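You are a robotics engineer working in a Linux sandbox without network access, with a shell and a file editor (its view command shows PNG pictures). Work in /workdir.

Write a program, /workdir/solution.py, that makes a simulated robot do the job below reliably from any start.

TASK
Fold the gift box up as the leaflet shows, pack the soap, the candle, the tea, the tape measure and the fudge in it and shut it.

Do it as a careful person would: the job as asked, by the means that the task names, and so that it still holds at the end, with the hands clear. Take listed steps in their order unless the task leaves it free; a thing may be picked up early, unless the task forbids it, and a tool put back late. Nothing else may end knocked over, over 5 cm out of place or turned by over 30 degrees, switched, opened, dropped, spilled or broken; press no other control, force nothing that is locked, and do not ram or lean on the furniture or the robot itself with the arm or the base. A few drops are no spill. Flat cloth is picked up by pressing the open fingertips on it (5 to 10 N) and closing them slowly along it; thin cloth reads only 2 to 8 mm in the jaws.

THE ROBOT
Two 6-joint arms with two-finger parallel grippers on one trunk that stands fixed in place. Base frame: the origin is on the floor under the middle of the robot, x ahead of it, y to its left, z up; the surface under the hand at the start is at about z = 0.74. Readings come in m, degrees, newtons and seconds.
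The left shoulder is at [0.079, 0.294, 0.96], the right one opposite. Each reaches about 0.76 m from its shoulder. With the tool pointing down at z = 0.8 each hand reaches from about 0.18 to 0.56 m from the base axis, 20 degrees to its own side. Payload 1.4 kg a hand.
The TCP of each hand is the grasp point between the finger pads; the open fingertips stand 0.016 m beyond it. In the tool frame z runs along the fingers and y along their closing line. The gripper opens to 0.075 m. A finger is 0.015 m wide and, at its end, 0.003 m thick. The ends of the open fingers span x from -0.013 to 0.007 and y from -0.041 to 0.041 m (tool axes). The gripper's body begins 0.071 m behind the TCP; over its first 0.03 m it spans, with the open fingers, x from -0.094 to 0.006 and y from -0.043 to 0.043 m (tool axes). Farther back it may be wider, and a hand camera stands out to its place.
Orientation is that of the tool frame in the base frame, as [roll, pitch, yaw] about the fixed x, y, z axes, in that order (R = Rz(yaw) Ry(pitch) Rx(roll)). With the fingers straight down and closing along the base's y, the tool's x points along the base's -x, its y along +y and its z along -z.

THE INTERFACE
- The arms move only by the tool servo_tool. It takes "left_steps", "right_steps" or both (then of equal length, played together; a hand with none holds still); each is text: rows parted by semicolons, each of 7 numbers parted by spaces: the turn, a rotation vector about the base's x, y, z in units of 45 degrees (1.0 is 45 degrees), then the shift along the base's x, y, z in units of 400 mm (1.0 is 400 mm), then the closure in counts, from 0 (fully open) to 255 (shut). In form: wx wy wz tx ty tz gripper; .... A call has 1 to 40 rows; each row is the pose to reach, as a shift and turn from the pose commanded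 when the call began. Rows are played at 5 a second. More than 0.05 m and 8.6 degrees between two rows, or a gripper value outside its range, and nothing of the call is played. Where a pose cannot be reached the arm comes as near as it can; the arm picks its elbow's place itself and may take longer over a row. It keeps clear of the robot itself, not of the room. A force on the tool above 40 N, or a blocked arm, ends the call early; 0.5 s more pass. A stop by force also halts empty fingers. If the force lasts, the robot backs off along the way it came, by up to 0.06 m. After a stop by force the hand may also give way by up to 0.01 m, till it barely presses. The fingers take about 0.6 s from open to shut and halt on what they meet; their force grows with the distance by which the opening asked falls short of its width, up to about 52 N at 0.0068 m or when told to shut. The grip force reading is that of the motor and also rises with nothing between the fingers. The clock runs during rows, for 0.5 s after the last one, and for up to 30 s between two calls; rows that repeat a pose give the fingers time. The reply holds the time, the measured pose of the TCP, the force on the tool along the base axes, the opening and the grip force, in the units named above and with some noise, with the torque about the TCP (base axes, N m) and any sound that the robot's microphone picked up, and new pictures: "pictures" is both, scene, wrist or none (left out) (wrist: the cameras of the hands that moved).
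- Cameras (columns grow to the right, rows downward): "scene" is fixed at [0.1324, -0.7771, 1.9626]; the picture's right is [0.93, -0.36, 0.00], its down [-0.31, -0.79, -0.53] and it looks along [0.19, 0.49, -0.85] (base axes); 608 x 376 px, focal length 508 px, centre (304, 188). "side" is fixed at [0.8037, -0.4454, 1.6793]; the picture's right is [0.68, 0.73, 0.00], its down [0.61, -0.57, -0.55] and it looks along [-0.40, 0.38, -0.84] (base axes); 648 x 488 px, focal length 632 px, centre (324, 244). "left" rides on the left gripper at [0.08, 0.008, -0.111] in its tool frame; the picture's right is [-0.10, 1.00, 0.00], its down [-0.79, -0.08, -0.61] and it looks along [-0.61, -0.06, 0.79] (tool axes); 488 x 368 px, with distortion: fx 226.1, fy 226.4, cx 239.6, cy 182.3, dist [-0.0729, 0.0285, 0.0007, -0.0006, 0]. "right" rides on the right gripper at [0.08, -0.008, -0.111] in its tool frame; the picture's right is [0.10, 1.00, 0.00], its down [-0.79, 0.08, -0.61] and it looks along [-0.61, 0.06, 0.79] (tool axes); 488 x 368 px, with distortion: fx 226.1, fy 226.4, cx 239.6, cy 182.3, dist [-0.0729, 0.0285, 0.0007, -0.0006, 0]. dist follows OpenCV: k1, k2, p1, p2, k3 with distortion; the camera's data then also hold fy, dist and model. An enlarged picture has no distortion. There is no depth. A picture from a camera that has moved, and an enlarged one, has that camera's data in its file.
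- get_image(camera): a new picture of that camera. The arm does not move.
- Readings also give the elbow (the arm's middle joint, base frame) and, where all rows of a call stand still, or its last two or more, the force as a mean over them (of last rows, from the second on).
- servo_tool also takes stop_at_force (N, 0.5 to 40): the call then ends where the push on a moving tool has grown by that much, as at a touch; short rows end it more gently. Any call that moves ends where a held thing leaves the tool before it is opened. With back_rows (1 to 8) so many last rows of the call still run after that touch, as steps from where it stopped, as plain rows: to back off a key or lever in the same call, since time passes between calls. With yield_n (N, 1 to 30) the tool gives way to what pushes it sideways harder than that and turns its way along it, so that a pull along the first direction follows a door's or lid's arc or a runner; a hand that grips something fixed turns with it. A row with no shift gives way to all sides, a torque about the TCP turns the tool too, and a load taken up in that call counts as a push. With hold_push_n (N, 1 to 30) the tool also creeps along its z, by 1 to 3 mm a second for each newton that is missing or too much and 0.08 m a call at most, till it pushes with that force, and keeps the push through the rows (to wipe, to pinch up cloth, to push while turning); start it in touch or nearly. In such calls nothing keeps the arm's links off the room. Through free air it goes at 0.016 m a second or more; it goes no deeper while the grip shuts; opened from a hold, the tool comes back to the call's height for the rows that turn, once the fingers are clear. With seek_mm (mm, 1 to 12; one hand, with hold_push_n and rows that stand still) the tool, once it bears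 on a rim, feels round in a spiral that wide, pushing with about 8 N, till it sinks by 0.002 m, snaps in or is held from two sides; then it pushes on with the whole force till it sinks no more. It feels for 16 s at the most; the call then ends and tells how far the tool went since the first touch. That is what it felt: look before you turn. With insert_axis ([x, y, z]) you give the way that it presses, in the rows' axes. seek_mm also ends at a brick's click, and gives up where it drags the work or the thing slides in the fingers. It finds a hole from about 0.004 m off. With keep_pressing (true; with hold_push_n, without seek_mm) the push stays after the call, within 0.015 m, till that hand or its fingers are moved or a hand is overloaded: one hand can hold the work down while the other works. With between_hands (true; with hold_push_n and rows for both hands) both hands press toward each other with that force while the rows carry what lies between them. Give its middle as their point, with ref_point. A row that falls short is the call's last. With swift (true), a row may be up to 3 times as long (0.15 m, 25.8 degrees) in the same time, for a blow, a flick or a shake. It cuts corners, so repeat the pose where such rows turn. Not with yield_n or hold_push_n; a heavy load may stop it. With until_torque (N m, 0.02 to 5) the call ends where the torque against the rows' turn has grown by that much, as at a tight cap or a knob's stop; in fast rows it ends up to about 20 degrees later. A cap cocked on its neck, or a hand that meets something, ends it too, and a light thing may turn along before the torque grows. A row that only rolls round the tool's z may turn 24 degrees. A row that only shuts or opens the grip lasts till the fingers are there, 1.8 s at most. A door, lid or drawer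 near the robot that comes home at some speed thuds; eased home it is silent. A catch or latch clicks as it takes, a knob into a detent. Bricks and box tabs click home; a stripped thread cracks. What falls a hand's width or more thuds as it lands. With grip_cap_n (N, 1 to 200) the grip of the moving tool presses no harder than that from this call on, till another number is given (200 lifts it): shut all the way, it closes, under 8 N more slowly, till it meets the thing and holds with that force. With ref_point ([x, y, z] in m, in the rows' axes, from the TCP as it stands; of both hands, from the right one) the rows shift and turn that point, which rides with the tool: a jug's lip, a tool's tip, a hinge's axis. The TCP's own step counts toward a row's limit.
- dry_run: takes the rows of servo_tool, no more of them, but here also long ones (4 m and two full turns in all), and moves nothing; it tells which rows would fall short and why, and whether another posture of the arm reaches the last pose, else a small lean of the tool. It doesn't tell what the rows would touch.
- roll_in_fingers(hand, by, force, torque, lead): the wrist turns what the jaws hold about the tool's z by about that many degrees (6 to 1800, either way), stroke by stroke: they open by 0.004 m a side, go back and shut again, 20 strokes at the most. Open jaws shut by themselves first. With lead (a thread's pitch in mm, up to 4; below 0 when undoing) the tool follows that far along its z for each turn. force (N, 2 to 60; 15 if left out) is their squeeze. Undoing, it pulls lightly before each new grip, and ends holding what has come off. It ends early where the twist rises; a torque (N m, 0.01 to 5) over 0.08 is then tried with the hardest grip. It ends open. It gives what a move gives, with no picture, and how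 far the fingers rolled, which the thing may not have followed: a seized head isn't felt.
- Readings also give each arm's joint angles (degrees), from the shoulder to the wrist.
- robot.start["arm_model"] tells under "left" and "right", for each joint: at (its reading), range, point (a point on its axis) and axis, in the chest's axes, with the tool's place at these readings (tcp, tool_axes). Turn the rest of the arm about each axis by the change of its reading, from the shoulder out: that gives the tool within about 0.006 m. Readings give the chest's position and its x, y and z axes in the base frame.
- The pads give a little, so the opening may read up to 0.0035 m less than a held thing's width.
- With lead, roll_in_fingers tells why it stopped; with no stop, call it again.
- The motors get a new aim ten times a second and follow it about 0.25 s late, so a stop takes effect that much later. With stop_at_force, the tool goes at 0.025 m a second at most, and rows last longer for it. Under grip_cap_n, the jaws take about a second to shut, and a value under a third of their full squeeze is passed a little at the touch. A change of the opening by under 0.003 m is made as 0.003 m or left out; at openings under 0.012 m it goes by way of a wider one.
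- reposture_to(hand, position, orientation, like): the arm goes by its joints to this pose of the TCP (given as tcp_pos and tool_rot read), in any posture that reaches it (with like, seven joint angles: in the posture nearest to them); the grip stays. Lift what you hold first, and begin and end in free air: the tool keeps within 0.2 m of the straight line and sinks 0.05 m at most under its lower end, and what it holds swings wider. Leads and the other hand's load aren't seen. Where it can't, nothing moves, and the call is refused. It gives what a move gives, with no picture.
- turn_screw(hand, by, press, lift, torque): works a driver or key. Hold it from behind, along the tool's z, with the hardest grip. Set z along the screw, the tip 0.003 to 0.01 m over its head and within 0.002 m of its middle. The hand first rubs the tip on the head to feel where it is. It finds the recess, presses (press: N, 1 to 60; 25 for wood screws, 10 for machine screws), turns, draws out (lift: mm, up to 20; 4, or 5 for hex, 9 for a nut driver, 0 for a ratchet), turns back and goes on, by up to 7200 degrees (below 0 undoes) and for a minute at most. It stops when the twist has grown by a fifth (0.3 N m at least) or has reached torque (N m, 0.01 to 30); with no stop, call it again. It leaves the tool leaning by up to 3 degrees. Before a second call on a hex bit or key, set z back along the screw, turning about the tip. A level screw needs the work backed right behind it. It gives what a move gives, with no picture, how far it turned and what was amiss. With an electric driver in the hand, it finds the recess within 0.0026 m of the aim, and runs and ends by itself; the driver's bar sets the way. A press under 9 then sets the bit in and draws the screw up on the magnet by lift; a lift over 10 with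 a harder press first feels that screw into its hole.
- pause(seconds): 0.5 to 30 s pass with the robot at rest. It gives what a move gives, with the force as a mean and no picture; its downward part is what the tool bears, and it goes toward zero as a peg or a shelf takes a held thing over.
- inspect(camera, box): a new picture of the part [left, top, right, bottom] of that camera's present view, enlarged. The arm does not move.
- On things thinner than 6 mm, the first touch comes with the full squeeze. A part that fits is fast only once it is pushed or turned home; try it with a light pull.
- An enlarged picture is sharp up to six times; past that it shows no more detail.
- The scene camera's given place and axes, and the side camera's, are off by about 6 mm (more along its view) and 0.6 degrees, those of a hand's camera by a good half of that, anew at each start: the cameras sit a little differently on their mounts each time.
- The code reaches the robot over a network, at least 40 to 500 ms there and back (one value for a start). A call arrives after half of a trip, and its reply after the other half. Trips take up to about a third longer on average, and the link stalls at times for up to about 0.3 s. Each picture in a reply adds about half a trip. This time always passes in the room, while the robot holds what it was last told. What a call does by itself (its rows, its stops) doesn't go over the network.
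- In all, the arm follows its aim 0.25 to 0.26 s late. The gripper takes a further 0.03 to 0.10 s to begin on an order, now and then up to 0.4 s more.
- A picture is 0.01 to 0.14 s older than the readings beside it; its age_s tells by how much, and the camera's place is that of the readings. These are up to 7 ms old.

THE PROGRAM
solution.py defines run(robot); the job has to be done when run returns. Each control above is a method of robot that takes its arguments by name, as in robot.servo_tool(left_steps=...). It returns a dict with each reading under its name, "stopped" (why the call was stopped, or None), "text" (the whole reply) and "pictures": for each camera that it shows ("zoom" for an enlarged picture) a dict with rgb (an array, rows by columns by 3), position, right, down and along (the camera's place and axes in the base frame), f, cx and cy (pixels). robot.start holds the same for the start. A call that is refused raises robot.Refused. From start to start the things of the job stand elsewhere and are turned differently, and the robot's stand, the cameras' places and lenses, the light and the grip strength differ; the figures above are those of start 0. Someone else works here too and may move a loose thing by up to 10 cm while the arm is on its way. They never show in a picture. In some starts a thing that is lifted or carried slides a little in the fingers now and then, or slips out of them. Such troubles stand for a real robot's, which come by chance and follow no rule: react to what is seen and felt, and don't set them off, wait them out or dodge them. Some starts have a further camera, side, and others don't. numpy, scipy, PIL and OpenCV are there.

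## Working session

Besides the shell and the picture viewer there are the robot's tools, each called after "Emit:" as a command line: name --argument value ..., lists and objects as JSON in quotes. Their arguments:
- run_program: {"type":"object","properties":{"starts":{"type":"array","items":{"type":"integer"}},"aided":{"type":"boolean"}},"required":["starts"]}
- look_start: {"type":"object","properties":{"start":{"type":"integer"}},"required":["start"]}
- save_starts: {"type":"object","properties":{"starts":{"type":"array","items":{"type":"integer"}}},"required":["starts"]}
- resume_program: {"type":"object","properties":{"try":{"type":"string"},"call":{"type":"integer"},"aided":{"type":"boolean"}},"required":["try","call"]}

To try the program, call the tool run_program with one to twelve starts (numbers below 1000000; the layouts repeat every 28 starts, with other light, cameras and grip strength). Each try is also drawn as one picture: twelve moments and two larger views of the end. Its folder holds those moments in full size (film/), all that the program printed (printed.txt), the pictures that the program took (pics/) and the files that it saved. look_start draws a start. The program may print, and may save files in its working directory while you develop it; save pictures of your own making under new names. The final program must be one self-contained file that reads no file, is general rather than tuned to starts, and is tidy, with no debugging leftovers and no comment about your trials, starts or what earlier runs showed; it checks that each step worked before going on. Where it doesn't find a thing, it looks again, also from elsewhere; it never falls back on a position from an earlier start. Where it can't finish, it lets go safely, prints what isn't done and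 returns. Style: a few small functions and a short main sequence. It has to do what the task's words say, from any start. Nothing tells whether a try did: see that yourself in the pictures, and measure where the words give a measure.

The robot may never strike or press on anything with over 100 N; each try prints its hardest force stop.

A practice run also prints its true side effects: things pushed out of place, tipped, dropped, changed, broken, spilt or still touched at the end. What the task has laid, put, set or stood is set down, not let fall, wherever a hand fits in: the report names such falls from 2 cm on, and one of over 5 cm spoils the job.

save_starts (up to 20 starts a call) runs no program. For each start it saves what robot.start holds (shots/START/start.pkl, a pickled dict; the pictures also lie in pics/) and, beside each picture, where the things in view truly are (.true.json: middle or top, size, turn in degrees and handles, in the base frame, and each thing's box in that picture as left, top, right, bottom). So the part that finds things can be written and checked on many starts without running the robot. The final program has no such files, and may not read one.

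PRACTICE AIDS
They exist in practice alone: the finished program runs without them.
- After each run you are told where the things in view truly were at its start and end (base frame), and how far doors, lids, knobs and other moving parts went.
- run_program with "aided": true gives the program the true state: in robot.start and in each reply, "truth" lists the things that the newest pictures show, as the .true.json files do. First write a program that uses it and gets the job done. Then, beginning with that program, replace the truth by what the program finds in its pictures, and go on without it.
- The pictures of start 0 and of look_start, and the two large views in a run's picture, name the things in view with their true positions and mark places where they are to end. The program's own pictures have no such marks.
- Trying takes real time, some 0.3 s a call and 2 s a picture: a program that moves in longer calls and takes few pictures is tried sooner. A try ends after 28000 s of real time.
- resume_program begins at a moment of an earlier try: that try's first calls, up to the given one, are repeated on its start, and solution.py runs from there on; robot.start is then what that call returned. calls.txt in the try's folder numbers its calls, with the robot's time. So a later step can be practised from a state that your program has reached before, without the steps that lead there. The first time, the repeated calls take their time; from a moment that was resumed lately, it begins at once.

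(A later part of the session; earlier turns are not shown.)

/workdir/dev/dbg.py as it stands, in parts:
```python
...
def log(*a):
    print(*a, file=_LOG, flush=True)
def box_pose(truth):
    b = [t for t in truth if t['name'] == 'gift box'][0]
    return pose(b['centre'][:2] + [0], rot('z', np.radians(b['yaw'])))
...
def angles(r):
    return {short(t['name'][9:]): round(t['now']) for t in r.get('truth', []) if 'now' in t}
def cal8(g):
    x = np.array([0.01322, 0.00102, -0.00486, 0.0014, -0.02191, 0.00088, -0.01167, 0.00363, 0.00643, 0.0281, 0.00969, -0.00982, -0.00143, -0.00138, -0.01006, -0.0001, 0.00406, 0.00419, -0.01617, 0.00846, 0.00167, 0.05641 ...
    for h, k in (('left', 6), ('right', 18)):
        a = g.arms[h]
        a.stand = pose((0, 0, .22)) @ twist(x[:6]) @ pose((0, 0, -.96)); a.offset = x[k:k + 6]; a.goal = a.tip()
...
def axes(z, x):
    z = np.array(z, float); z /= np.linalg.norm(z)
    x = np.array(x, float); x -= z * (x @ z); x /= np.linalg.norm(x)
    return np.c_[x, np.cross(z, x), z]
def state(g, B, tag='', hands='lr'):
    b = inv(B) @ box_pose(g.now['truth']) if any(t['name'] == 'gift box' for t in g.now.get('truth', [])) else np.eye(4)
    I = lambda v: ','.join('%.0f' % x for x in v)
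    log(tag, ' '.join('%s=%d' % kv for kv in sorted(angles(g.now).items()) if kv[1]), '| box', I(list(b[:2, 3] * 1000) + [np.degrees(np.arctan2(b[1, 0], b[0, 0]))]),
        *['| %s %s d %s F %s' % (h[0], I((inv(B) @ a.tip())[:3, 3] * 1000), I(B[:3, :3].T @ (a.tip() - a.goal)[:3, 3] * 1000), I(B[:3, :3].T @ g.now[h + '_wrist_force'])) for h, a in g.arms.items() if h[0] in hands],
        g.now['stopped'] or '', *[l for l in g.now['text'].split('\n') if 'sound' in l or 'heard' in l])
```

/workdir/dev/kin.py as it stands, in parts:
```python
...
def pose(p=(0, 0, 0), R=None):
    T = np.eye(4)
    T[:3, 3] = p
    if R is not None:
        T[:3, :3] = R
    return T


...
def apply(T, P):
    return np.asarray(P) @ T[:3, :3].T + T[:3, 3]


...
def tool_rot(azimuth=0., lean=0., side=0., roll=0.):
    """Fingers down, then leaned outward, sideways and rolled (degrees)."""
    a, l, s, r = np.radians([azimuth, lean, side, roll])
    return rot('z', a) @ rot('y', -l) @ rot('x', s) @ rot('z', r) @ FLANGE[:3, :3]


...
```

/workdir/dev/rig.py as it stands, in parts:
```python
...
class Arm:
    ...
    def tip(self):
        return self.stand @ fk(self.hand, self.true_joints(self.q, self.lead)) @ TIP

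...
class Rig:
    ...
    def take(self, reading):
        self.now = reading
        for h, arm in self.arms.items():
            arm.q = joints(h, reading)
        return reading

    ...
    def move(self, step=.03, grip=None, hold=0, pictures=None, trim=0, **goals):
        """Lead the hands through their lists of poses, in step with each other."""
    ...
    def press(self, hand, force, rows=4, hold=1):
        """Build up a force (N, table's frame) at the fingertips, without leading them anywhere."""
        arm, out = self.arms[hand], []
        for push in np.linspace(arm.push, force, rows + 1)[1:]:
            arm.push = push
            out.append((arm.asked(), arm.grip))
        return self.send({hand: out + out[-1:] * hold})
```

```bash
cd /workdir; d=$(ls -d runs/*|tail -1); cat $d/out.txt
```

```text
shut 10 N=3  | box 0,0,0 | r 136,32,3 d -2,2,1 F 5,2,1 
   up3 RS=1 | box 0,0,0 | r 135,32,4 d -3,2,-1 F 3,-1,-2 
   up12 RS=1 | box 0,0,0 | r 128,25,17 d -8,-5,3 F -0,-0,-1 
shut 10 N=6 RS=1 | box 0,0,0 | r 135,31,4 d -3,1,2 F 6,1,0 
   up3 RS=2 | box 0,0,0 | r 134,32,4 d -4,2,-1 F 5,-0,-2 
   up12 RS=1 | box 0,0,0 | r 125,23,17 d -11,-7,3 F 1,0,-1 
shut 10 N=10 RS=1 | box -2,0,1 | r 130,36,4 d -8,6,2 F 9,2,0 
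   up3 RS=2 | box -4,-0,2 | r 128,37,6 d -10,7,1 F 8,1,-2 
   up12 RS=1 | box -4,-0,2 | r 109,20,24 d -27,-10,10 F 1,-0,-0 
shut 35 N=3 RS=1 | box 0,0,-0 | r 127,21,15 d -11,-9,13 F 1,2,2 
   up3 RS=1 | box 0,0,-0 | r 128,21,21 d -10,-9,16 F -1,-0,-2 
   up12 RS=1 | box 0,0,-0 | r 130,25,26 d -6,-5,12 F -0,0,-0 
shut 35 N=6 RS=1 | box 0,1,-0 | r 120,18,20 d -18,-12,18 F 1,1,1 
   up3 RS=1 | box 0,1,-0 | r 118,18,26 d -20,-12,21 F 1,0,-2 
   up12 RS=1 | box 0,1,-0 | r 123,23,31 d -13,-7,17 F -0,-0,-2 
shut 35 N=10 RS=1 | box 0,0,-0 | r 105,13,31 d -33,-17,29 F 2,1,0 
   up3 RS=1 | box 0,0,-0 | r 104,13,37 d -34,-17,32 F -0,0,-1 
   up12 RS=1 | box 0,0,-0 | r 114,20,37 d -22,-10,23 F -0,0,-0 
pad 50 N=3 RS=1 | box 1,-0,-0 | r 109,26,42 d -5,-4,11 F 1,1,1 
   up3 RS=1 | box 1,-0,-0 | r 107,24,48 d -6,-6,14 F 0,0,-2 
   up12 RS=1 | box 1,-0,-0 | r 108,25,55 d -4,-5,12 F -0,1,-1 
pad 50 N=6 RS=1 | box 0,0,-0 | r 102,19,48 d -12,-11,18 F 1,2,0 
   up3 RS=1 | box 0,0,-0 | r 100,17,54 d -14,-13,21 F -0,-1,-2 
   up12 RS=1 | box 0,0,-0 | r 102,21,59 d -10,-9,17 F -1,-0,-2 
pad 50 N=10 RS=1 | box 0,0,-0 | r 92,17,58 d -22,-13,28 F 2,0,0 
   up3 RS=1 | box 0,0,-0 | r 91,17,61 d -23,-13,28 F -0,-0,-1 
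   up12 RS=1 | box 0,0,-0 | r 96,23,65 d -16,-7,23 F 1,-0,-2 
pad 25 N=3 RS=1 | box 0,0,-0 | r 97,26,31 d -7,-4,13 F 2,1,0 
   up3 RS=1 | box 0,0,-0 | r 92,23,36 d -12,-7,15 F -1,-0,-1 
   up12 RS=1 | box 0,0,-0 | r 95,25,42 d -7,-5,13 F 1,1,-1 
pad 25 N=6 RS=1 | box 0,0,-0 | r 84,23,37 d -20,-7,19 F 2,1,1 
   up3 RS=1 | box 0,0,-0 | r 84,23,39 d -20,-7,18 F 2,0,-3 
   up12 RS=1 | box 0,0,-0 | r 86,24,47 d -16,-6,17 F -0,-0,-2 
pad 25 N=10 RS=1 | box 0,0,-0 | r 80,23,40 d -24,-7,22 F 7,2,1 
   up3 RS=1 | box 0,0,-0 | r 79,23,41 d -25,-7,20 F 3,1,-4 
   up12 RS=1 | box 0,0,-0 | r 83,23,49 d -19,-7,19 F 1,0,-2 
shut -10 N=3 RS=1 | box 0,0,-0 | r 133,28,13 d -5,-2,11 F 2,1,0 
   up3 RS=1 | box 0,0,-0 | r 133,29,13 d -5,-1,8 F 2,1,-0 
   up12 RS=1 | box 0,0,-0 | r 144,34,14 d 8,4,0 F 2,-0,-0 
shut -10 N=6 RS=1 | box 0,0,-0 | r 163,41,0 d 25,11,-2 F 7,1,7 
   up3 RS=1 | box 0,0,-0 | r 164,42,-0 d 26,12,-5 F 7,0,7 
   up12 RS=1 | box 0,0,-0 | r 164,41,0 d 28,11,-14 F 4,1,3 
shut -10 N=10 RS=1 | box 0,0,-0 | r 164,42,-1 d 26,12,-3 F 7,-1,17 
   up3 RS=1 | box 0,0,-0 | r 164,42,-1 d 26,12,-6 F 7,-1,17 
   up12 RS=1 | box 0,0,-0 | r 166,41,-1 d 30,11,-15 F 2,-2,15 
slope 0 N=3 RS=1 | box 0,1,-0 | r 168,40,-1 d 25,10,-3 F -1,5,21 
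   up3 RS=1 | box 0,1,-0 | r 168,41,0 d 25,11,-5 F -3,2,11 
   up12 RS=1 | box 0,1,-0 | r 169,41,1 d 28,11,-13 F -2,-0,5 
slope 0 N=6 RS=1 | box 0,0,-0 | r 175,42,-1 d 32,12,-3 F 2,2,20 
   up3 RS=1 | box 0,0,-0 | r 174,42,1 d 31,12,-4 F 1,1,8 
   up12 RS=1 | box 0,0,-0 | r 176,41,1 d 35,11,-13 F 1,-0,4 
slope 0 N=10 RS=1 | box 1,-0,-0 | r 167,45,2 d 24,15,-0 F 6,0,4 
   up3 RS=1 | box 1,-0,-0 | r 125,36,15 d -18,6,10 F -1,-0,-1 
   up12 RS=1 | box 1,-0,-0 | r 149,45,17 d 8,15,3 F -1,-1,-1 
```

```bash
cd /workdir; cat >> dev/dbg.py <<'EOF'
_SH = []
def closeup(g, h, w=60, c=(240, 160)):
    z = g.robot.inspect(camera=h, box=[c[0] - w, c[1] - w * 3 // 4, c[0] + w, c[1] + w * 3 // 4])
    im = cv2.resize(z['pictures']['zoom']['rgb'], (400, 300), interpolation=cv2.INTER_AREA)
    add_shot(im[::-1, ::-1])
def add_shot(im, n=4):
    im = (255 * (im / 255.) ** .7).astype(np.uint8).copy()
    cv2.putText(im, str(len(_SH)), (4, 16), 0, .6, (255, 255, 0), 2)
    _SH.append(im); S = _SH + [0 * im] * (-len(_SH) % n)
    cv2.imwrite('sheet.png', np.vstack([np.hstack(S[i:i + n]) for i in range(0, len(S), n)])[..., ::-1])
EOF
cat > tmp/e.py <<'EOF'
def run(robot):
    g = Rig(robot); cal8(g)
    B = box_pose(robot.start['truth'])
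    L, R = g.arms['left'], g.arms['right']
    def P(x, y, z, M): return pose(apply(B, np.array([x, y, z]) / 1000), M)
    Mp = B[:3, :3] @ axes((-.1, .6, -1), (0, -1, 0))
    g.move(left=P(-10, -55, 40, Mp), grip=0, hold=1, pictures='scene')
    g.move(left=P(-10, -55, 6, Mp), step=.006, hold=1)
    g.press('left', (0, 0, -15))
    for name, lean, grip, xdir, N in (('shut', 5, 255, (0, 1, 0), 7), ('shut', 30, 255, (0, 1, 0), 7), ('pad', 50, 0, (0, 1, 0), 7)):
        s = np.radians(lean)
        B = box_pose(g.now['truth'])
        Ml = B[:3, :3] @ axes((-np.sin(s), -.0, -np.cos(s)), xdir)
        off = np.zeros(3)
        if grip == 0:
            off = 38.5 * (B[:3, :3].T @ Ml)[:, 1]; off *= np.sign(off[2])
        c = (240, 160) if grip else (302, 160)
        Q = lambda x, z: P(x + off[0], 30 + off[1], z + off[2], Ml)
        x0 = 142
        g.move(right=Q(x0, 25), grip=grip)
        g.move(right=Q(x0, 12), step=.006)
        g.move(right=Q(x0, 0), step=.003, hold=1); state(g, B, name, 'r'); closeup(g, 'right', 40, c)
        g.move(right=Q(x0 - 4, 0), step=.002)
        g.press('right', B[:3, :3] @ (-N, 0, -2)); state(g, B, '%s %d N=%d' % (name, lean, N), 'r'); closeup(g, 'right', 40, c)
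        for k, z in enumerate((2, 4, 6, 8, 10, 12)):
            g.move(right=Q(x0 - 4, z), step=.001, hold=1); state(g, B, '   up%d' % z, 'r')
            if k in (2, 4): closeup(g, 'right', 40, c)
        R.push = np.zeros(3)
        if angles(g.now)['RS'] > 8: break
        g.move(right=Q(x0, 25))
EOF
cat dev/kin.py dev/rig.py dev/model0.py dev/dbg.py tmp/e.py > solution.py
```

```text
(no output)
```

Emit:
run_program --starts '[8]' --aided true

```text
start 8: the program ran to its end; ended at 61 s after 51 calls; force stops 0; side effects: gift box is still touched; picture: runs/010_start8/film.png
truly, at the start (base frame, m): gift box middle [0.424, 0.001, 0.741], turned -173.0 degrees; soap middle [0.319, 0.248, 0.75], turned 177.0 degrees; gift box inside top [0.424, -0.001, 0.743], turned -173.0 degrees; candle middle [0.412, 0.268, 0.75], turned 73.0 degrees; tea middle [0.542, 0.242, 0.75], turned -84.0 degrees; tape measure middle [0.35, -0.38, 0.749], turned 42.0 degrees; fudge middle [0.391, -0.501, 0.75], turned 57.0 degrees; gift box right lid wing middle [0.353, -0.241, 0.741], turned to 0.0 degrees (shut 90.0, open 0.0); gift box right back ear middle [0.329, -0.128, 0.741], turned to 0.0 degrees (shut 90.0, open 0.0); gift box lid middle [0.453, -0.224, 0.741], turned to 0.0 degrees (shut 90.0, open 0.0); gift box back wall middle [0.439, -0.114, 0.741], turned to -0.0 degrees (shut 90.0, open 0.0); gift box right side middle [0.313, -0.013, 0.741], turned to 0.0 degrees (shut 90.0, open 0.0); gift box lid flap middle [0.467, -0.33, 0.741], turned to 0.0 degrees (shut 90.0, open 0.0); gift box left lid wing middle [0.554, -0.214, 0.741], turned to 0.0 degrees (shut 90.0, open 0.0); gift box left back ear middle [0.549, -0.099, 0.741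], turned to 0.0 degrees (shut 90.0, open 0.0); gift box left side middle [0.534, 0.016, 0.741], turned to 0.0 degrees (shut 90.0, open 0.0)
truly, at the end (base frame, m): gift box middle [0.424, 0.0, 0.741], turned -172.0 degrees; soap middle [0.319, 0.248, 0.75], turned 177.0 degrees; gift box inside top [0.424, -0.002, 0.743], turned -172.0 degrees; candle middle [0.412, 0.268, 0.75], turned 73.0 degrees; tea middle [0.542, 0.242, 0.75], turned -84.0 degrees; tape measure middle [0.35, -0.38, 0.749], turned 42.0 degrees; fudge middle [0.391, -0.501, 0.75], turned 57.0 degrees; gift box front wall middle [0.408, 0.115, 0.741], turned to 0.0 degrees (shut 90.0, open 0.0); gift box wall top middle [0.405, 0.143, 0.742], turned to -0.0 degrees (shut 90.0, open 0.0); gift box right side middle [0.314, -0.015, 0.742], turned to 0.1 degrees (shut 90.0, open 0.0); gift box inner wall middle [0.401, 0.17, 0.742], turned to -0.0 degrees (shut 90.0, open 0.0); gift box right back ear middle [0.329, -0.13, 0.742], turned to 0.0 degrees (shut 90.0, open 0.0); gift box left front ear middle [0.518, 0.131, 0.742], turned to 0.0 degrees (shut 90.0, open 0.0); gift box left side middle [0.534, 0.015, 0.741], turned to 0.0 degrees (shut 90.0, open 0.0); gift box right front ear middle [0.298, 0.101, 0.742], turned to 0.0 degrees (shut 90.0, open 0.0); gift box back wall middle [0.44, -0.116, 0.741], turned to 0.0 degrees (shut 90.0, open 0.0)
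truly, parts that move: gift box right lid wing turns from 90 (shut) to 0 (open) degrees: 0 at the start, 0 to 0 on the way, 0 at the end; gift box right back ear turns from 90 (shut) to 0 (open) degrees: 0 at the start, 0 to 0 on the way, 0 at the end; gift box lid turns from 90 (shut) to 0 (open) degrees: 0 at the start, 0 to 0 on the way, 0 at the end; gift box back wall turns from 90 (shut) to 0 (open) degrees: -0 at the start, -0 to -0 on the way, 0 at the end; gift box right side turns from 90 (shut) to 0 (open) degrees: 0 at the start, 0 to 0.1 on the way, 0.1 at the end; gift box lid flap turns from 90 (shut) to 0 (open) degrees: 0 at the start, 0 to 0 on the way, 0 at the end; gift box left lid wing turns from 90 (shut) to 0 (open) degrees: 0 at the start, 0 to 0 on the way, 0 at the end; gift box left back ear turns from 90 (shut) to 0 (open) degrees: 0 at the start, 0 to 0 on the way, 0 at the end
```

```bash
cd /workdir; d=$(ls -d runs/*|tail -1); cat $d/out.txt; cp $d/sheet.png tmp/a.png
```

```text
shut  | box 0,0,0 | r 142,33,2 d 0,3,2 F -0,-0,3 
shut 5 N=7  | box 0,0,0 | r 135,34,2 d -3,4,2 F 8,3,3 
   up2  | box 0,0,0 | r 135,34,2 d -3,4,-0 F 8,2,2 
   up4  | box 0,0,0 | r 135,35,2 d -3,5,-2 F 7,1,3 
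   up6  | box 0,0,0 | r 135,34,2 d -3,4,-4 F 8,2,1 
   up8  | box 0,0,0 | r 135,35,2 d -3,5,-6 F 8,1,0 
   up10  | box 0,0,0 | r 134,35,2 d -4,5,-8 F 6,0,-1 
   up12  | box 0,0,0 | r 134,35,2 d -4,5,-10 F 5,-0,-1 
shut  | box 0,0,0 | r 153,38,3 d 11,8,3 F -1,0,1 
shut 30 N=7  | box 0,0,0 | r 126,22,15 d -12,-8,15 F 1,1,1 
   up2  | box 0,0,0 | r 125,23,17 d -13,-7,15 F 0,-0,-1 
   up4  | box 0,0,0 | r 125,23,19 d -13,-7,15 F 1,-1,-1 
   up6  | box 0,0,0 | r 125,23,21 d -13,-7,15 F 1,0,-2 
   up8  | box 0,0,0 | r 125,24,23 d -13,-6,15 F 0,1,-2 
   up10  | box 0,0,0 | r 124,23,26 d -14,-7,16 F 0,-0,-2 
   up12  | box 0,0,0 | r 124,24,27 d -14,-6,15 F 1,0,-2 
pad  | box 0,0,0 | r 125,36,45 d 8,6,16 F 1,-0,2 
pad 50 N=7  | box 0,0,0 | r 111,31,49 d -3,1,20 F 1,1,1 
   up2  | box 0,0,0 | r 110,30,54 d -4,-0,22 F -0,-1,-2 
   up4  | box 0,0,0 | r 110,30,55 d -4,-0,22 F -0,-0,-2 
   up6  | box 0,0,0 | r 109,29,57 d -4,-1,22 F 0,0,-1 
   up8  | box 0,0,0 | r 109,30,60 d -4,-0,22 F 0,-0,-1 
   up10  | box 0,0,0 | r 110,29,61 d -4,-1,22 F -1,-0,-1 
   up12  | box 0,0,0 | r 108,28,65 d -5,-2,23 F -0,-1,-1 
```

View /workdir/tmp/a.png

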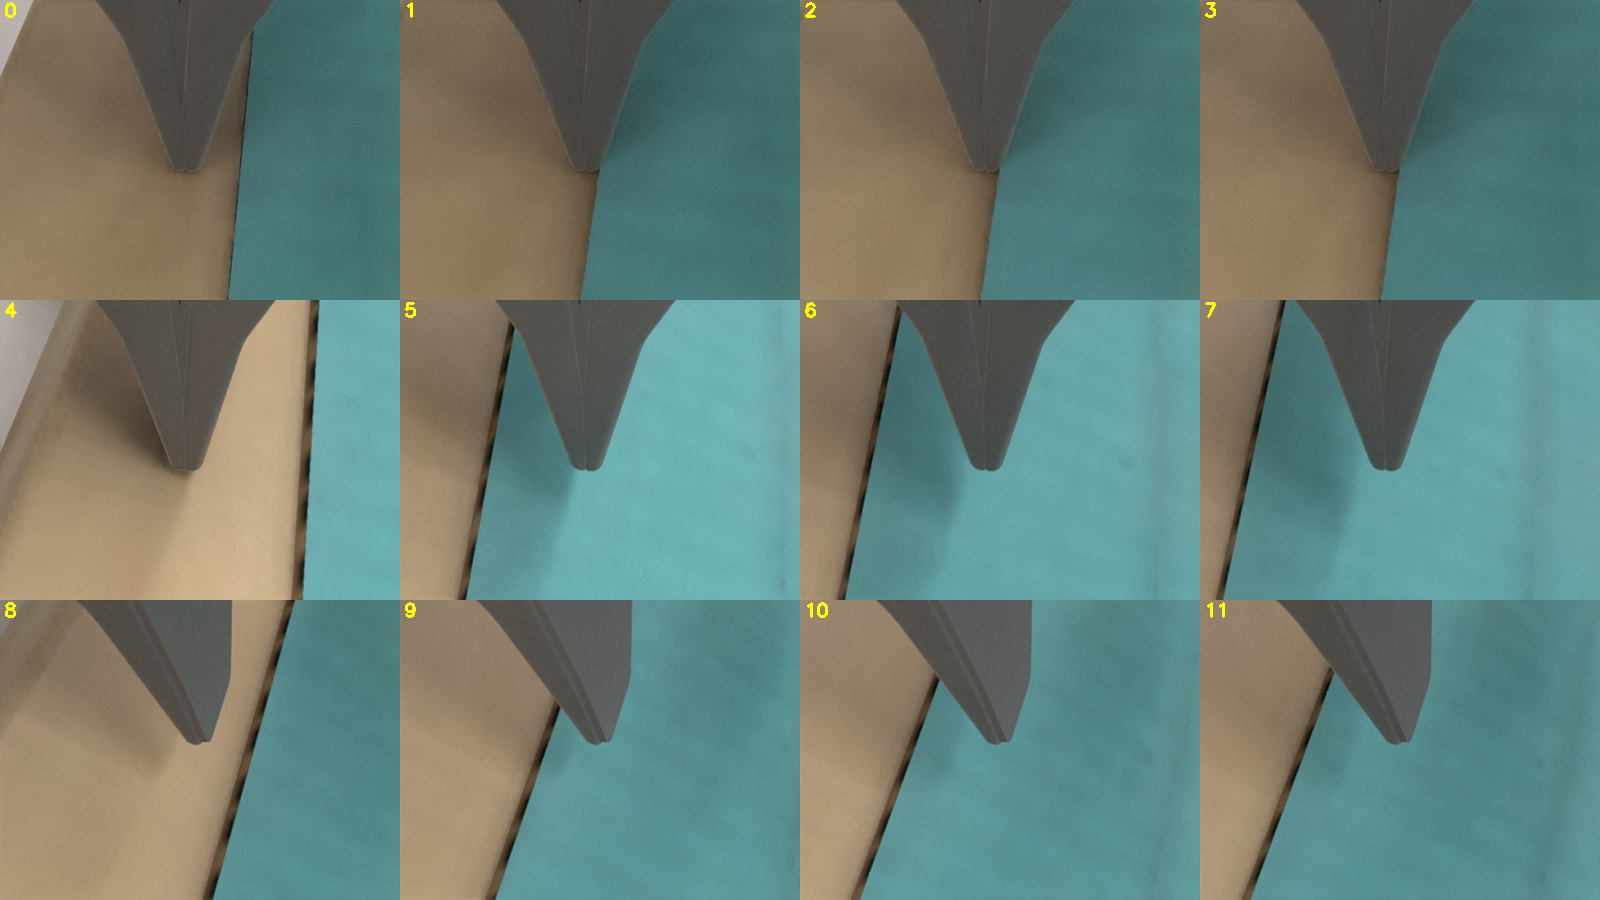

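```bash
cd /workdir; python3 - <<'EOF'
s=open('dev/dbg.py').read()
s=s.replace("""g.now['stopped'] or '', *[l for l in g.now['text'].split('\\n') if 'sound' in l or 'heard' in l])""","""g.now['stopped'] or '')""")
s+='''
_take = Rig.take
def _noted(self, r):
    for l in r['text'].split('\\n'):
        if not l.startswith(('time_s', 'left_', 'right_', 'chest', 'left joints', 'right joints', 'truth')) and l.strip(): log('  NOTE', l[:260])
    return _take(self, r)
Rig.take = _noted
'''
open('dev/dbg.py','w').write(s)
s=open('tmp/e.py').read()
s=s.replace("(('shut', 5, 255, (0, 1, 0), 7), ('shut', 30, 255, (0, 1, 0), 7), ('pad', 50, 0, (0, 1, 0), 7))","(('shut', 5, 255, (0, 1, 0), 7), ('shut', 20, 255, (0, 1, 0), 7), ('shut', 30, 255, (0, 1, 0), 7))").replace("(2, 4, 6, 8, 10, 12)","(8, 12, 14, 16, 18, 20, 22, 26)")
open('tmp/e.py','w').write(s)
EOF
cat dev/kin.py dev/rig.py dev/model0.py dev/dbg.py tmp/e.py > solution.py
```

```text
(no output)
```

Emit:
run_program --starts '[8]' --aided true

```text
start 8: the program ran to its end; ended at 74 s after 57 calls; force stops 0; side effects: gift box is still touched; picture: runs/011_start8/film.png
truly, at the start (base frame, m): gift box middle [0.424, 0.001, 0.741], turned -173.0 degrees; soap middle [0.319, 0.248, 0.75], turned 177.0 degrees; gift box inside top [0.424, -0.001, 0.743], turned -173.0 degrees; candle middle [0.412, 0.268, 0.75], turned 73.0 degrees; tea middle [0.542, 0.242, 0.75], turned -84.0 degrees; tape measure middle [0.35, -0.38, 0.749], turned 42.0 degrees; fudge middle [0.391, -0.501, 0.75], turned 57.0 degrees; gift box right lid wing middle [0.353, -0.241, 0.741], turned to 0.0 degrees (shut 90.0, open 0.0); gift box right back ear middle [0.329, -0.128, 0.741], turned to 0.0 degrees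 (shut 90.0, open 0.0); gift box lid middle [0.453, -0.224, 0.741], turned to 0.0 degrees (shut 90.0, open 0.0); gift box back wall middle [0.439, -0.114, 0.741], turned to -0.0 degrees (shut 90.0, open 0.0); gift box right side middle [0.313, -0.013, 0.741], turned to 0.0 degrees (shut 90.0, open 0.0); gift box lid flap middle [0.467, -0.33, 0.741], turned to 0.0 degrees (shut 90.0, open 0.0); gift box left lid wing middle [0.554, -0.214, 0.741], turned to 0.0 degrees (shut 90.0, open 0.0); gift box left back ear middle [0.549, -0.099, 0.741], turned to 0.0 degrees (shut 90.0, open 0.0); gift box left side middle [0.534, 0.016, 0.741], turned to 0.0 degrees (shut 90.0, open 0.0)
truly, at the end (base frame, m): gift box middle [0.424, 0.0, 0.741], turned -172.0 degrees; soap middle [0.319, 0.248, 0.75], turned 177.0 degrees; gift box inside top [0.425, -0.002, 0.743], turned -172.0 degrees; candle middle [0.412, 0.268, 0.75], turned 73.0 degrees; tea middle [0.542, 0.242, 0.75], turned -84.0 degrees; tape measure middle [0.35, -0.38, 0.749], turned 42.0 degrees; fudge middle [0.391, -0.501, 0.75], turned 57.0 degrees; gift box front wall middle [0.408, 0.115, 0.741], turned to 0.0 degrees (shut 90.0, open 0.0); gift box right side middle [0.314, -0.015, 0.741], turned to 0.0 degrees (shut 90.0, open 0.0); gift box wall top middle [0.404, 0.143, 0.742], turned to -0.0 degrees (shut 90.0, open 0.0); gift box right back ear middle [0.33, -0.13, 0.742], turned to 0.0 degrees (shut 90.0, open 0.0); gift box inner wall middle [0.401, 0.17, 0.742], turned to -0.0 degrees (shut 90.0, open 0.0); gift box left front ear middle [0.518, 0.131, 0.742], turned to 0.0 degrees (shut 90.0, open 0.0); gift box left side middle [0.534, 0.015, 0.742], turned to 0.0 degrees (shut 90.0, open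 0.0); gift box right front ear middle [0.298, 0.101, 0.742], turned to 0.0 degrees (shut 90.0, open 0.0); gift box back wall middle [0.44, -0.115, 0.741], turned to 0.0 degrees (shut 90.0, open 0.0)
truly, parts that move: gift box right lid wing turns from 90 (shut) to 0 (open) degrees: 0 at the start, 0 to 0 on the way, 0 at the end; gift box right back ear turns from 90 (shut) to 0 (open) degrees: 0 at the start, 0 to 0 on the way, 0 at the end; gift box lid turns from 90 (shut) to 0 (open) degrees: 0 at the start, 0 to 0 on the way, 0 at the end; gift box back wall turns from 90 (shut) to 0 (open) degrees: -0 at the start, -0 to -0 on the way, 0 at the end; gift box right side turns from 90 (shut) to 0 (open) degrees: 0 at the start, 0 to 0.1 on the way, 0 at the end; gift box lid flap turns from 90 (shut) to 0 (open) degrees: 0 at the start, 0 to 0 on the way, 0 at the end; gift box left lid wing turns from 90 (shut) to 0 (open) degrees: 0 at the start, 0 to 0 on the way, 0 at the end; gift box left back ear turns from 90 (shut) to 0 (open) degrees: 0 at the start, 0 to 0 on the way, 0 at the end
```

```bash
cd /workdir; d=$(ls -d runs/*|tail -1); cat $d/out.txt; cp $d/sheet.png tmp/a.png
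```

```text
shut  | box 0,0,0 | r 142,33,2 d 0,3,2 F 0,0,4 
  NOTE right hand out of reach, approached as far as the arm can: row 4 (row 4: the arm would meet the other arm; short by 0.004 m and 1.0 degrees)
shut 5 N=7  | box 0,0,0 | r 135,34,2 d -3,4,2 F 6,1,2 
  NOTE right hand out of reach, approached as far as the arm can: row 1 (row 1: the arm would meet the other arm; short by 0.019 m and 3.0 degrees)
   up8  | box 0,0,0 | r 135,34,2 d -3,4,-6 F 8,1,3 
  NOTE right hand out of reach, approached as far as the arm can: row 4 (row 4: the arm would meet the other arm; short by 0.004 m and 0.0 degrees)
   up12  | box 0,0,0 | r 135,34,2 d -3,4,-10 F 7,2,3 
   up14  | box 0,0,0 | r 135,34,2 d -3,4,-12 F 7,2,2 
   up16  | box 0,0,0 | r 135,35,2 d -3,5,-14 F 6,1,0 
   up18  | box 0,0,0 | r 135,35,2 d -3,5,-16 F 7,1,1 
   up20  | box 0,0,0 | r 134,35,2 d -4,5,-18 F 5,-0,1 
   up22  | box 0,0,0 | r 134,35,2 d -4,5,-20 F 6,0,-1 
   up26  | box 0,0,0 | r 134,35,3 d -4,5,-23 F 5,0,-1 
shut  | box 0,0,0 | r 143,34,-1 d 1,4,-1 F 10,0,25 
shut 20 N=7  | box 0,0,0 | r 140,34,2 d 2,4,2 F 16,0,25 
   up8  | box 0,0,0 | r 140,35,2 d 2,5,-6 F 10,-1,12 
   up12  | box 0,0,0 | r 139,35,3 d 1,5,-9 F 8,-1,10 
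   up14  | box 0,0,0 | r 135,33,2 d -3,3,-12 F 6,-2,6 
   up16  | box 0,0,0 | r 134,32,3 d -4,2,-13 F 6,-2,5 
   up18  | box 0,0,0 | r 135,32,3 d -3,2,-15 F 6,-1,4 
   up20  | box 0,0,0 | r 134,33,3 d -4,3,-17 F 4,-2,4 
   up22  | box 0,0,0 | r 134,32,3 d -4,2,-19 F 4,-1,2 
   up26  | box 0,0,0 | r 134,32,3 d -4,2,-23 F 3,-2,-1 
  NOTE right hand out of reach, approached as far as the arm can: row 1 (row 1: the arm would meet the robot's body; short by 0.01 m and 1.0 degrees)
  NOTE right hand out of reach, approached as far as the arm can: row 2 (row 2: the arm would meet the robot's body; short by 0.004 m and 0.0 degrees)
shut  | box 0,0,0 | r 141,30,2 d -1,0,2 F -1,-1,2 
shut 30 N=7  | box 0,0,0 | r 135,31,3 d -3,1,3 F 5,1,2 
   up8  | box 0,0,0 | r 125,25,16 d -13,-5,8 F 1,-1,-1 
   up12  | box 0,0,0 | r 123,23,20 d -15,-7,8 F 1,1,-1 
   up14  | box 0,0,0 | r 123,23,22 d -15,-7,8 F 1,-0,-1 
   up16  | box 0,0,0 | r 123,22,26 d -15,-8,10 F 0,-0,-1 
   up18  | box 0,0,0 | r 123,22,27 d -15,-8,9 F -1,-1,-1 
   up20  | box 0,0,0 | r 123,23,29 d -15,-7,9 F 1,1,-1 
   up22  | box 0,0,0 | r 123,23,32 d -15,-7,10 F 0,1,-1 
   up26  | box 0,0,0 | r 124,24,34 d -14,-6,8 F 0,1,-2 
```

```bash
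cd /workdir; cat > tmp/e.py <<'EOF'
def run(robot):
    g = Rig(robot); cal8(g)
    B = box_pose(robot.start['truth'])
    L, R = g.arms['left'], g.arms['right']
    log(robot.dry_run(right_steps='0 0 0 -0.2 0 -0.1 0; 0 0 0 -0.4 0 -0.2 0;0 0 0 0 1.5 0 0; 0 0 0 2 0 0 0'))
    def P(x, y, z, M): return pose(apply(B, np.array([x, y, z]) / 1000), M)
    Mp = B[:3, :3] @ axes((-.1, .7, -1), (0, -1, 0))
    g.move(left=P(-20, -72, 40, Mp), grip=0, hold=1, pictures='scene')
    g.move(left=P(-20, -72, 6, Mp), step=.006, hold=1)
    g.press('left', (0, 0, -18))
    for name, lean, grip, xdir, N in (('shut', 15, 255, (0, 1, 0), 7), ('shut', 0, 255, (0, 1, 0), 7), ('shut', 15, 255, (0, 1, 0), 12)):
        s = np.radians(lean)
        B = box_pose(g.now['truth'])
        Ml = B[:3, :3] @ axes((-np.sin(s), -.15, -np.cos(s)), xdir)
        Q = lambda x, z: P(x, 70, z, Ml)
        def arc(a, r):
            a = np.radians(a); return Q(86.5 + r * np.cos(a), 1.5 + r * np.sin(a))
        x0 = 141
        g.move(right=Q(x0, 25), grip=grip)
        g.move(right=Q(x0, 12), step=.006)
        g.move(right=Q(x0, 0), step=.003, hold=1); state(g, B, name, 'r')
        g.move(right=Q(x0 - 4, 0), step=.002)
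        g.press('right', B[:3, :3] @ (-N, 0, -2)); state(g, B, '%s %d N=%d' % (name, lean, N), 'r')
        for f in range(1, 14):
            g.press('right', B[:3, :3] @ (-N, 0, f), rows=2); state(g, B, '   f%d' % f, 'r')
            if R.tip()[2, 3] > .008: break
        R.push = np.zeros(3)
        if angles(g.now)['RS'] > 8: break
        g.move(right=Q(x0, 25))
    else:
        return
    g.move(right=arc(40, 40), step=.004, hold=1); state(g, B, 40)
    for a in (60, 90, 110, 130):
        g.move(right=arc(a, 38), step=.006, hold=1); state(g, B, a, 'r')
        g.move(right=[arc(a - 20, 38), arc(a - 40, 38), arc(max(a - 60, 10), 38)], step=.006, hold=1); state(g, B, ' back', '')
        g.take(robot.pause(seconds=10)); state(g, B, ' wait', '')
        g.move(right=[arc(a - 40, 38), arc(a - 20, 38), arc(a, 38)], step=.01)
    g.move(right=[arc(110, 38), arc(90, 38), arc(60, 38), arc(30, 38)], step=.01)
EOF
cat dev/kin.py dev/rig.py dev/model0.py dev/dbg.py tmp/e.py > solution.py
```

```text
(no output)
```

Emit:
run_program --starts '[8]' --aided true

```text
start 8: the program ran to its end; ended at 59 s after 41 calls; force stops 0; side effects: gift box is still touched; picture: runs/012_start8/film.png
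truly, at the start (base frame, m): gift box middle [0.424, 0.001, 0.741], turned -173.0 degrees; soap middle [0.319, 0.248, 0.75], turned 177.0 degrees; gift box inside top [0.424, -0.001, 0.743], turned -173.0 degrees; candle middle [0.412, 0.268, 0.75], turned 73.0 degrees; tea middle [0.542, 0.242, 0.75], turned -84.0 degrees; tape measure middle [0.35, -0.38, 0.749], turned 42.0 degrees; fudge middle [0.391, -0.501, 0.75], turned 57.0 degrees; gift box right lid wing middle [0.353, -0.241, 0.741], turned to 0.0 degrees (shut 90.0, open 0.0); gift box right back ear middle [0.329, -0.128, 0.741], turned to 0.0 degrees (shut 90.0, open 0.0); gift box lid middle [0.453, -0.224, 0.741], turned to 0.0 degrees (shut 90.0, open 0.0); gift box back wall middle [0.439, -0.114, 0.741], turned to -0.0 degrees (shut 90.0, open 0.0); gift box right side middle [0.313, -0.013, 0.741], turned to 0.0 degrees (shut 90.0, open 0.0); gift box lid flap middle [0.467, -0.33, 0.741], turned to 0.0 degrees (shut 90.0, open 0.0); gift box left lid wing middle [0.554, -0.214, 0.741], turned to 0.0 degrees (shut 90.0, open 0.0); gift box left back ear middle [0.549, -0.099, 0.741], turned to 0.0 degrees (shut 90.0, open 0.0); gift box left side middle [0.534, 0.016, 0.741], turned to 0.0 degrees (shut 90.0, open 0.0)
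truly, at the end (base frame, m): gift box middle [0.443, 0.01, 0.741], turned -160.0 degrees; soap middle [0.319, 0.248, 0.75], turned 177.0 degrees; gift box inside top [0.444, 0.008, 0.743], turned -160.0 degrees; candle middle [0.412, 0.268, 0.75], turned 73.0 degrees; tea middle [0.542, 0.242, 0.75], turned -84.0 degrees; tape measure middle [0.35, -0.38, 0.749], turned 42.0 degrees; fudge middle [0.391, -0.501, 0.75], turned 57.0 degrees; gift box front wall middle [0.403, 0.119, 0.742], turned to 0.1 degrees (shut 90.0, open 0.0); gift box wall top middle [0.394, 0.145, 0.742], turned to -0.0 degrees (shut 90.0, open 0.0); gift box right back ear middle [0.379, -0.137, 0.742], turned to 0.0 degrees (shut 90.0, open 0.0); gift box right side middle [0.339, -0.029, 0.742], turned to 0.4 degrees (shut 90.0, open 0.0); gift box inner wall middle [0.384, 0.171, 0.742], turned to -0.0 degrees (shut 90.0, open 0.0); gift box left front ear middle [0.507, 0.158, 0.742], turned to 0.1 degrees (shut 90.0, open 0.0); gift box left side middle [0.548, 0.048, 0.742], turned to 0.1 degrees (shut 90.0, open 0.0); gift box right front ear middle [0.299, 0.082, 0.742], turned to 0.0 degrees (shut 90.0, open 0.0); gift box back wall middle [0.483, -0.1, 0.741], turned to 0.0 degrees (shut 90.0, open 0.0)
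truly, parts that move: gift box right lid wing turns from 90 (shut) to 0 (open) degrees: 0 at the start, 0 to 0 on the way, 0 at the end; gift box right back ear turns from 90 (shut) to 0 (open) degrees: 0 at the start, 0 to 0 on the way, 0 at the end; gift box lid turns from 90 (shut) to 0 (open) degrees: 0 at the start, 0 to 0 on the way, 0 at the end; gift box back wall turns from 90 (shut) to 0 (open) degrees: -0 at the start, -0 to -0 on the way, 0 at the end; gift box right side turns from 90 (shut) to 0 (open) degrees: 0 at the start, 0 to 2.5 on the way, 0.4 at the end; gift box lid flap turns from 90 (shut) to 0 (open) degrees: 0 at the start, 0 to 0 on the way, 0 at the end; gift box left lid wing turns from 90 (shut) to 0 (open) degrees: 0 at the start, 0 to 0 on the way, 0 at the end; gift box left back ear turns from 90 (shut) to 0 (open) degrees: 0 at the start, 0 to 0 on the way, 0 at the end
```

```bash
cd /workdir; d=$(ls -d runs/*|tail -1); cut -c1-900 $d/out.txt
```

```text
{'stopped': None, 'text': 'right hand would fall short: row 3, 4 (row 3: joint 4 at its end (1 is at the shoulder); short by 0.308 m and 0.0 degrees; no clear posture reaches the last pose from here)', 'right hand would fall short': 'row 3, 4 (row 3: joint 4 at its end (1 is at the shoulder); short by 0.308 m and 0.0 degrees; no clear posture reaches the last pose from here)', 'truth': [{'name': 'gift box', 'centre': [0.424, 0.001, 0.741], 'size': [0.173, 0.183, 0.003], 'yaw': -173.0, 'tilt': 0, 'foot_top_z': [0.74, 0.743]}, {'name': 'soap', 'centre': [0.319, 0.248, 0.75], 'size': [0.07, 0.045, 0.02], 'yaw': 177.0, 'tilt': 0, 'foot_top_z': [0.74, 0.76]}, {'name': 'gift box inside', 'top': [0.424, -0.001, 0.743], 'size': [0.146, 0.146], 'yaw': -173.0}, {'name': 'candle', 'centre':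 [0.412, 0.268, 0.75], 'size': [0.054, 0.054, 0.02], 'yaw': 73.0, 'tilt': 0, 'foot_top_z': [0.74, 0.76]}, {'na
shut  | box 0,0,0 | r 144,71,2 d 3,1,2 F 1,1,6 
shut 15 N=7  | box 0,0,0 | r 133,72,3 d -4,2,3 F 9,1,5 
   f1  | box 0,0,0 | r 134,72,3 d -3,2,3 F 6,2,4 
   f2  | box 0,0,0 | r 133,72,4 d -4,2,4 F 6,2,0 
   f3  | box -1,0,0 | r 132,72,4 d -5,2,4 F 7,3,1 
   f4 RS=1 | box -1,0,0 | r 131,73,5 d -6,3,5 F 7,2,-0 
   f5 RS=1 | box -2,-1,1 | r 130,73,5 d -7,3,5 F 6,2,-1 
   f6 RS=1 | box -2,-1,1 | r 129,74,5 d -8,4,5 F 5,2,-1 
   f7 RS=2 | box -3,-1,1 | r 128,75,6 d -9,5,6 F 7,2,-0 
   f8 RS=1 | box -5,-1,3 | r 79,44,31 d -58,-26,31 F 0,-1,-2 
shut RS=1 | box 0,0,0 | r 143,68,2 d 2,-2,2 F 1,1,4 
shut 0 N=7  | box -1,0,0 | r 133,71,2 d -4,1,2 F 8,1,2 
   f1  | box -1,0,0 | r 133,71,2 d -4,1,2 F 8,2,0 
   f2 RS=1 | box -1,0,0 | r 132,71,3 d -5,1,3 F 8,2,0 
   f3 RS=1 | box -1,0,0 | r 132,72,3 d -5,2,3 F 7,1,-0 
   f4 RS=1 | box -1,0,1 | r 131,71,3 d -6,1,3 F 7,1,0 
   f5 RS=1 | box -1,0,1 | r 131,72,3 d -6,2,3 F 7,2,-1 
   f6 RS=1 | box -2,-1,1 | r 129,73,3 d -8,3,3 F 7,1,0 
   f7 RS=2 | box -3,-0,1 | r 128,74,4 d -9,4,4 F 8,2,-1 
   f8 RS=2 | box -3,-0,2 | r 127,73,5 d -10,3,5 F 7,3,-0 
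   f9 RS=2 | box -3,-0,2 | r 127,74,5 d -10,4,5 F 7,2,-1 
   f10 RS=1 | box -6,-2,4 | r 75,50,22 d -62,-20,22 F -1,-1,-0 
shut RS=1 | box 0,0,0 | r 142,71,2 d 1,1,2 F 2,-1,5 
shut 15 N=12 RS=1 | box -1,0,0 | r 130,74,4 d -7,4,4 F 11,1,6 
   f1  | box -9,-3,5 | r 53,45,42 d -84,-25,42 F -1,-1,-0 
```

```bash
cd /workdir; cat > tmp/e.py <<'EOF'
def run(robot):
    g = Rig(robot); cal8(g)
    B = box_pose(robot.start['truth'])
    L, R = g.arms['left'], g.arms['right']
    def P(x, y, z, M): return pose(apply(B, np.array([x, y, z]) / 1000), M)
    Mp = B[:3, :3] @ axes((-.3, .9, -1), (0, -1, 0))
    g.move(right=pose((.4, -.45, .15), tool_rot(-20, 10)))
    g.move(left=P(20, 215, 40, Mp), grip=0, hold=1, pictures='scene')
    g.move(left=P(20, 215, 6, Mp), step=.006, hold=1)
    g.press('left', (0, 0, -18))
    g.take(robot.get_image(camera='right'))
    for name, lean, grip, N, rows in (('pad', 55, 0, 3, 6), ('pad', 55, 0, 6, 6), ('pad', 55, 0, 6, 1), ('pad', 25, 0, 5, 1), ('pad', 25, 0, 5, 6), ('shut', 55, 255, 5, 1), ('shut', 15, 255, 5, 1)):
        s = np.radians(lean)
        B = box_pose(g.now['truth'])
        Ml = B[:3, :3] @ axes((0, -np.sin(s), -np.cos(s)), (1, 0, 0))
        off = np.zeros(3)
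        if grip == 0:
            off = 38.5 * (B[:3, :3].T @ Ml)[:, 1]; off *= np.sign(off[2])
        Q = lambda y, z: P(-20 + off[0], y + off[1], z + off[2], Ml)
        c = (240, 160) if grip else (179, 153)
        y0 = 361
        g.move(right=Q(y0, 25), grip=grip)
        g.move(right=Q(y0, 12), step=.006)
        g.move(right=Q(y0, 0), step=.003, hold=1); state(g, B, '%s %d N=%d rows %d' % (name, lean, N, rows), 'r')
        g.move(right=Q(y0 - 8, 0), step=.002)
        g.press('right', B[:3, :3] @ (0, -N, -1.5)); state(g, B, '   in', 'r'); closeup(g, 'right', 40, c)
        R.push = B[:3, :3] @ (0, -N, 0)
        g.move(right=Q(y0 - 8, 20), step=.0205 / rows, hold=1); state(g, B, '   up', 'r')
        R.push = np.zeros(3)
        if angles(g.now).get('LF', 0) + angles(g.now).get('LID', 0) > 8: closeup(g, 'right', 80, c); break
        g.move(right=Q(y0, 25))
EOF
cat dev/kin.py dev/rig.py dev/model0.py dev/dbg.py tmp/e.py > solution.py
```

```text
(no output)
```

Emit:
run_program --starts '[8]' --aided true

```text
start 8: the program crashed; ended at 13 s after 5 calls; force stops 0; side effects: gift box lid is still touched; picture: runs/013_start8/film.png
truly, at the start (base frame, m): gift box middle [0.424, 0.001, 0.741], turned -173.0 degrees; soap middle [0.319, 0.248, 0.75], turned 177.0 degrees; gift box inside top [0.424, -0.001, 0.743], turned -173.0 degrees; candle middle [0.412, 0.268, 0.75], turned 73.0 degrees; tea middle [0.542, 0.242, 0.75], turned -84.0 degrees; tape measure middle [0.35, -0.38, 0.749], turned 42.0 degrees; fudge middle [0.391, -0.501, 0.75], turned 57.0 degrees; gift box right lid wing middle [0.353, -0.241, 0.741], turned to 0.0 degrees (shut 90.0, open 0.0); gift box right back ear middle [0.329, -0.128, 0.741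], turned to 0.0 degrees (shut 90.0, open 0.0); gift box lid middle [0.453, -0.224, 0.741], turned to 0.0 degrees (shut 90.0, open 0.0); gift box back wall middle [0.439, -0.114, 0.741], turned to -0.0 degrees (shut 90.0, open 0.0); gift box right side middle [0.313, -0.013, 0.741], turned to 0.0 degrees (shut 90.0, open 0.0); gift box lid flap middle [0.467, -0.33, 0.741], turned to 0.0 degrees (shut 90.0, open 0.0); gift box left lid wing middle [0.554, -0.214, 0.741], turned to 0.0 degrees (shut 90.0, open 0.0); gift box left back ear middle [0.549, -0.099, 0.741], turned to 0.0 degrees (shut 90.0, open 0.0); gift box left side middle [0.534, 0.016, 0.741], turned to 0.0 degrees (shut 90.0, open 0.0)
truly, at the end (base frame, m): gift box middle [0.424, -0.002, 0.742], turned -172.0 degrees; soap middle [0.319, 0.248, 0.75], turned 177.0 degrees; gift box inside top [0.425, -0.004, 0.743], turned -172.0 degrees; candle middle [0.412, 0.268, 0.75], turned 73.0 degrees; tea middle [0.542, 0.242, 0.75], turned -84.0 degrees; tape measure middle [0.35, -0.38, 0.749], turned 42.0 degrees; fudge middle [0.391, -0.501, 0.75], turned 57.0 degrees; gift box lid middle [0.455, -0.227, 0.741], turned to 0.1 degrees (shut 90.0, open 0.0); gift box right lid wing middle [0.355, -0.244, 0.742], turned to 0.1 degrees (shut 90.0, open 0.0); gift box back wall middle [0.44, -0.117, 0.742], turned to -0.1 degrees (shut 90.0, open 0.0); gift box right back ear middle [0.33, -0.132, 0.742], turned to 0.0 degrees (shut 90.0, open 0.0); gift box lid flap middle [0.469, -0.333, 0.742], turned to 0.1 degrees (shut 90.0, open 0.0); gift box left lid wing middle [0.556, -0.217, 0.741], turned to 0.0 degrees (shut 90.0, open 0.0); gift box left back ear middle [0.55, -0.102, 0.742], turned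 to -0.0 degrees (shut 90.0, open 0.0); gift box right side middle [0.314, -0.017, 0.742], turned to 0.0 degrees (shut 90.0, open 0.0); gift box left side middle [0.534, 0.013, 0.742], turned to -0.0 degrees (shut 90.0, open 0.0)
truly, parts that move: gift box right lid wing turns from 90 (shut) to 0 (open) degrees: 0 at the start, 0 to 0.1 on the way, 0.1 at the end; gift box right back ear turns from 90 (shut) to 0 (open) degrees: 0 at the start, 0 to 0 on the way, 0 at the end; gift box lid turns from 90 (shut) to 0 (open) degrees: 0 at the start, 0 to 0.1 on the way, 0.1 at the end; gift box back wall turns from 90 (shut) to 0 (open) degrees: -0 at the start, -0.1 to -0 on the way, -0.1 at the end; gift box right side turns from 90 (shut) to 0 (open) degrees: 0 at the start, 0 to 0 on the way, 0 at the end; gift box lid flap turns from 90 (shut) to 0 (open) degrees: 0 at the start, 0 to 0.1 on the way, 0.1 at the end; gift box left lid wing turns from 90 (shut) to 0 (open) degrees: 0 at the start, 0 to 0 on the way, 0 at the end; gift box left back ear turns from 90 (shut) to 0 (open) degrees: 0 at the start, 0 to 0 on the way, -0 at the end
Traceback (most recent call last):
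  File "solution.py", line 373, in run
    g.take(robot.get_image(camera='right'))
    ~~~~~~^^^^^^^^^^^^^^^^^^^^^^^^^^^^^^^^^
  File "solution.py", line 361, in _noted
    return _take(self, r)
  File "solution.py", line 189, in take
    arm.q = joints(h, reading)
            ~~~~~~^^^^^^^^^^^^
  File "solution.py", line 42, in joints
    q, s = reading[hand + '_joint angles'], SIDE[hand]
           ~~~~~~~^^^^^^^^^^^^^^^^^^^^^^^^
KeyError: 'left_joint angles'
```

```bash
cd /workdir; d=$(ls -d runs/*|tail -1); cut -c1-200 $d/out.txt; cp $d/sheet.png tmp/a.png
```

```text
  NOTE stops so far: 1
  NOTE stopped in row 6 (left hand): the arm was blocked (hand on something outside); the commanded pose is now the measured one
  NOTE takencp: cannot stat 'runs/013_start8/sheet.png': No such file or directory
```

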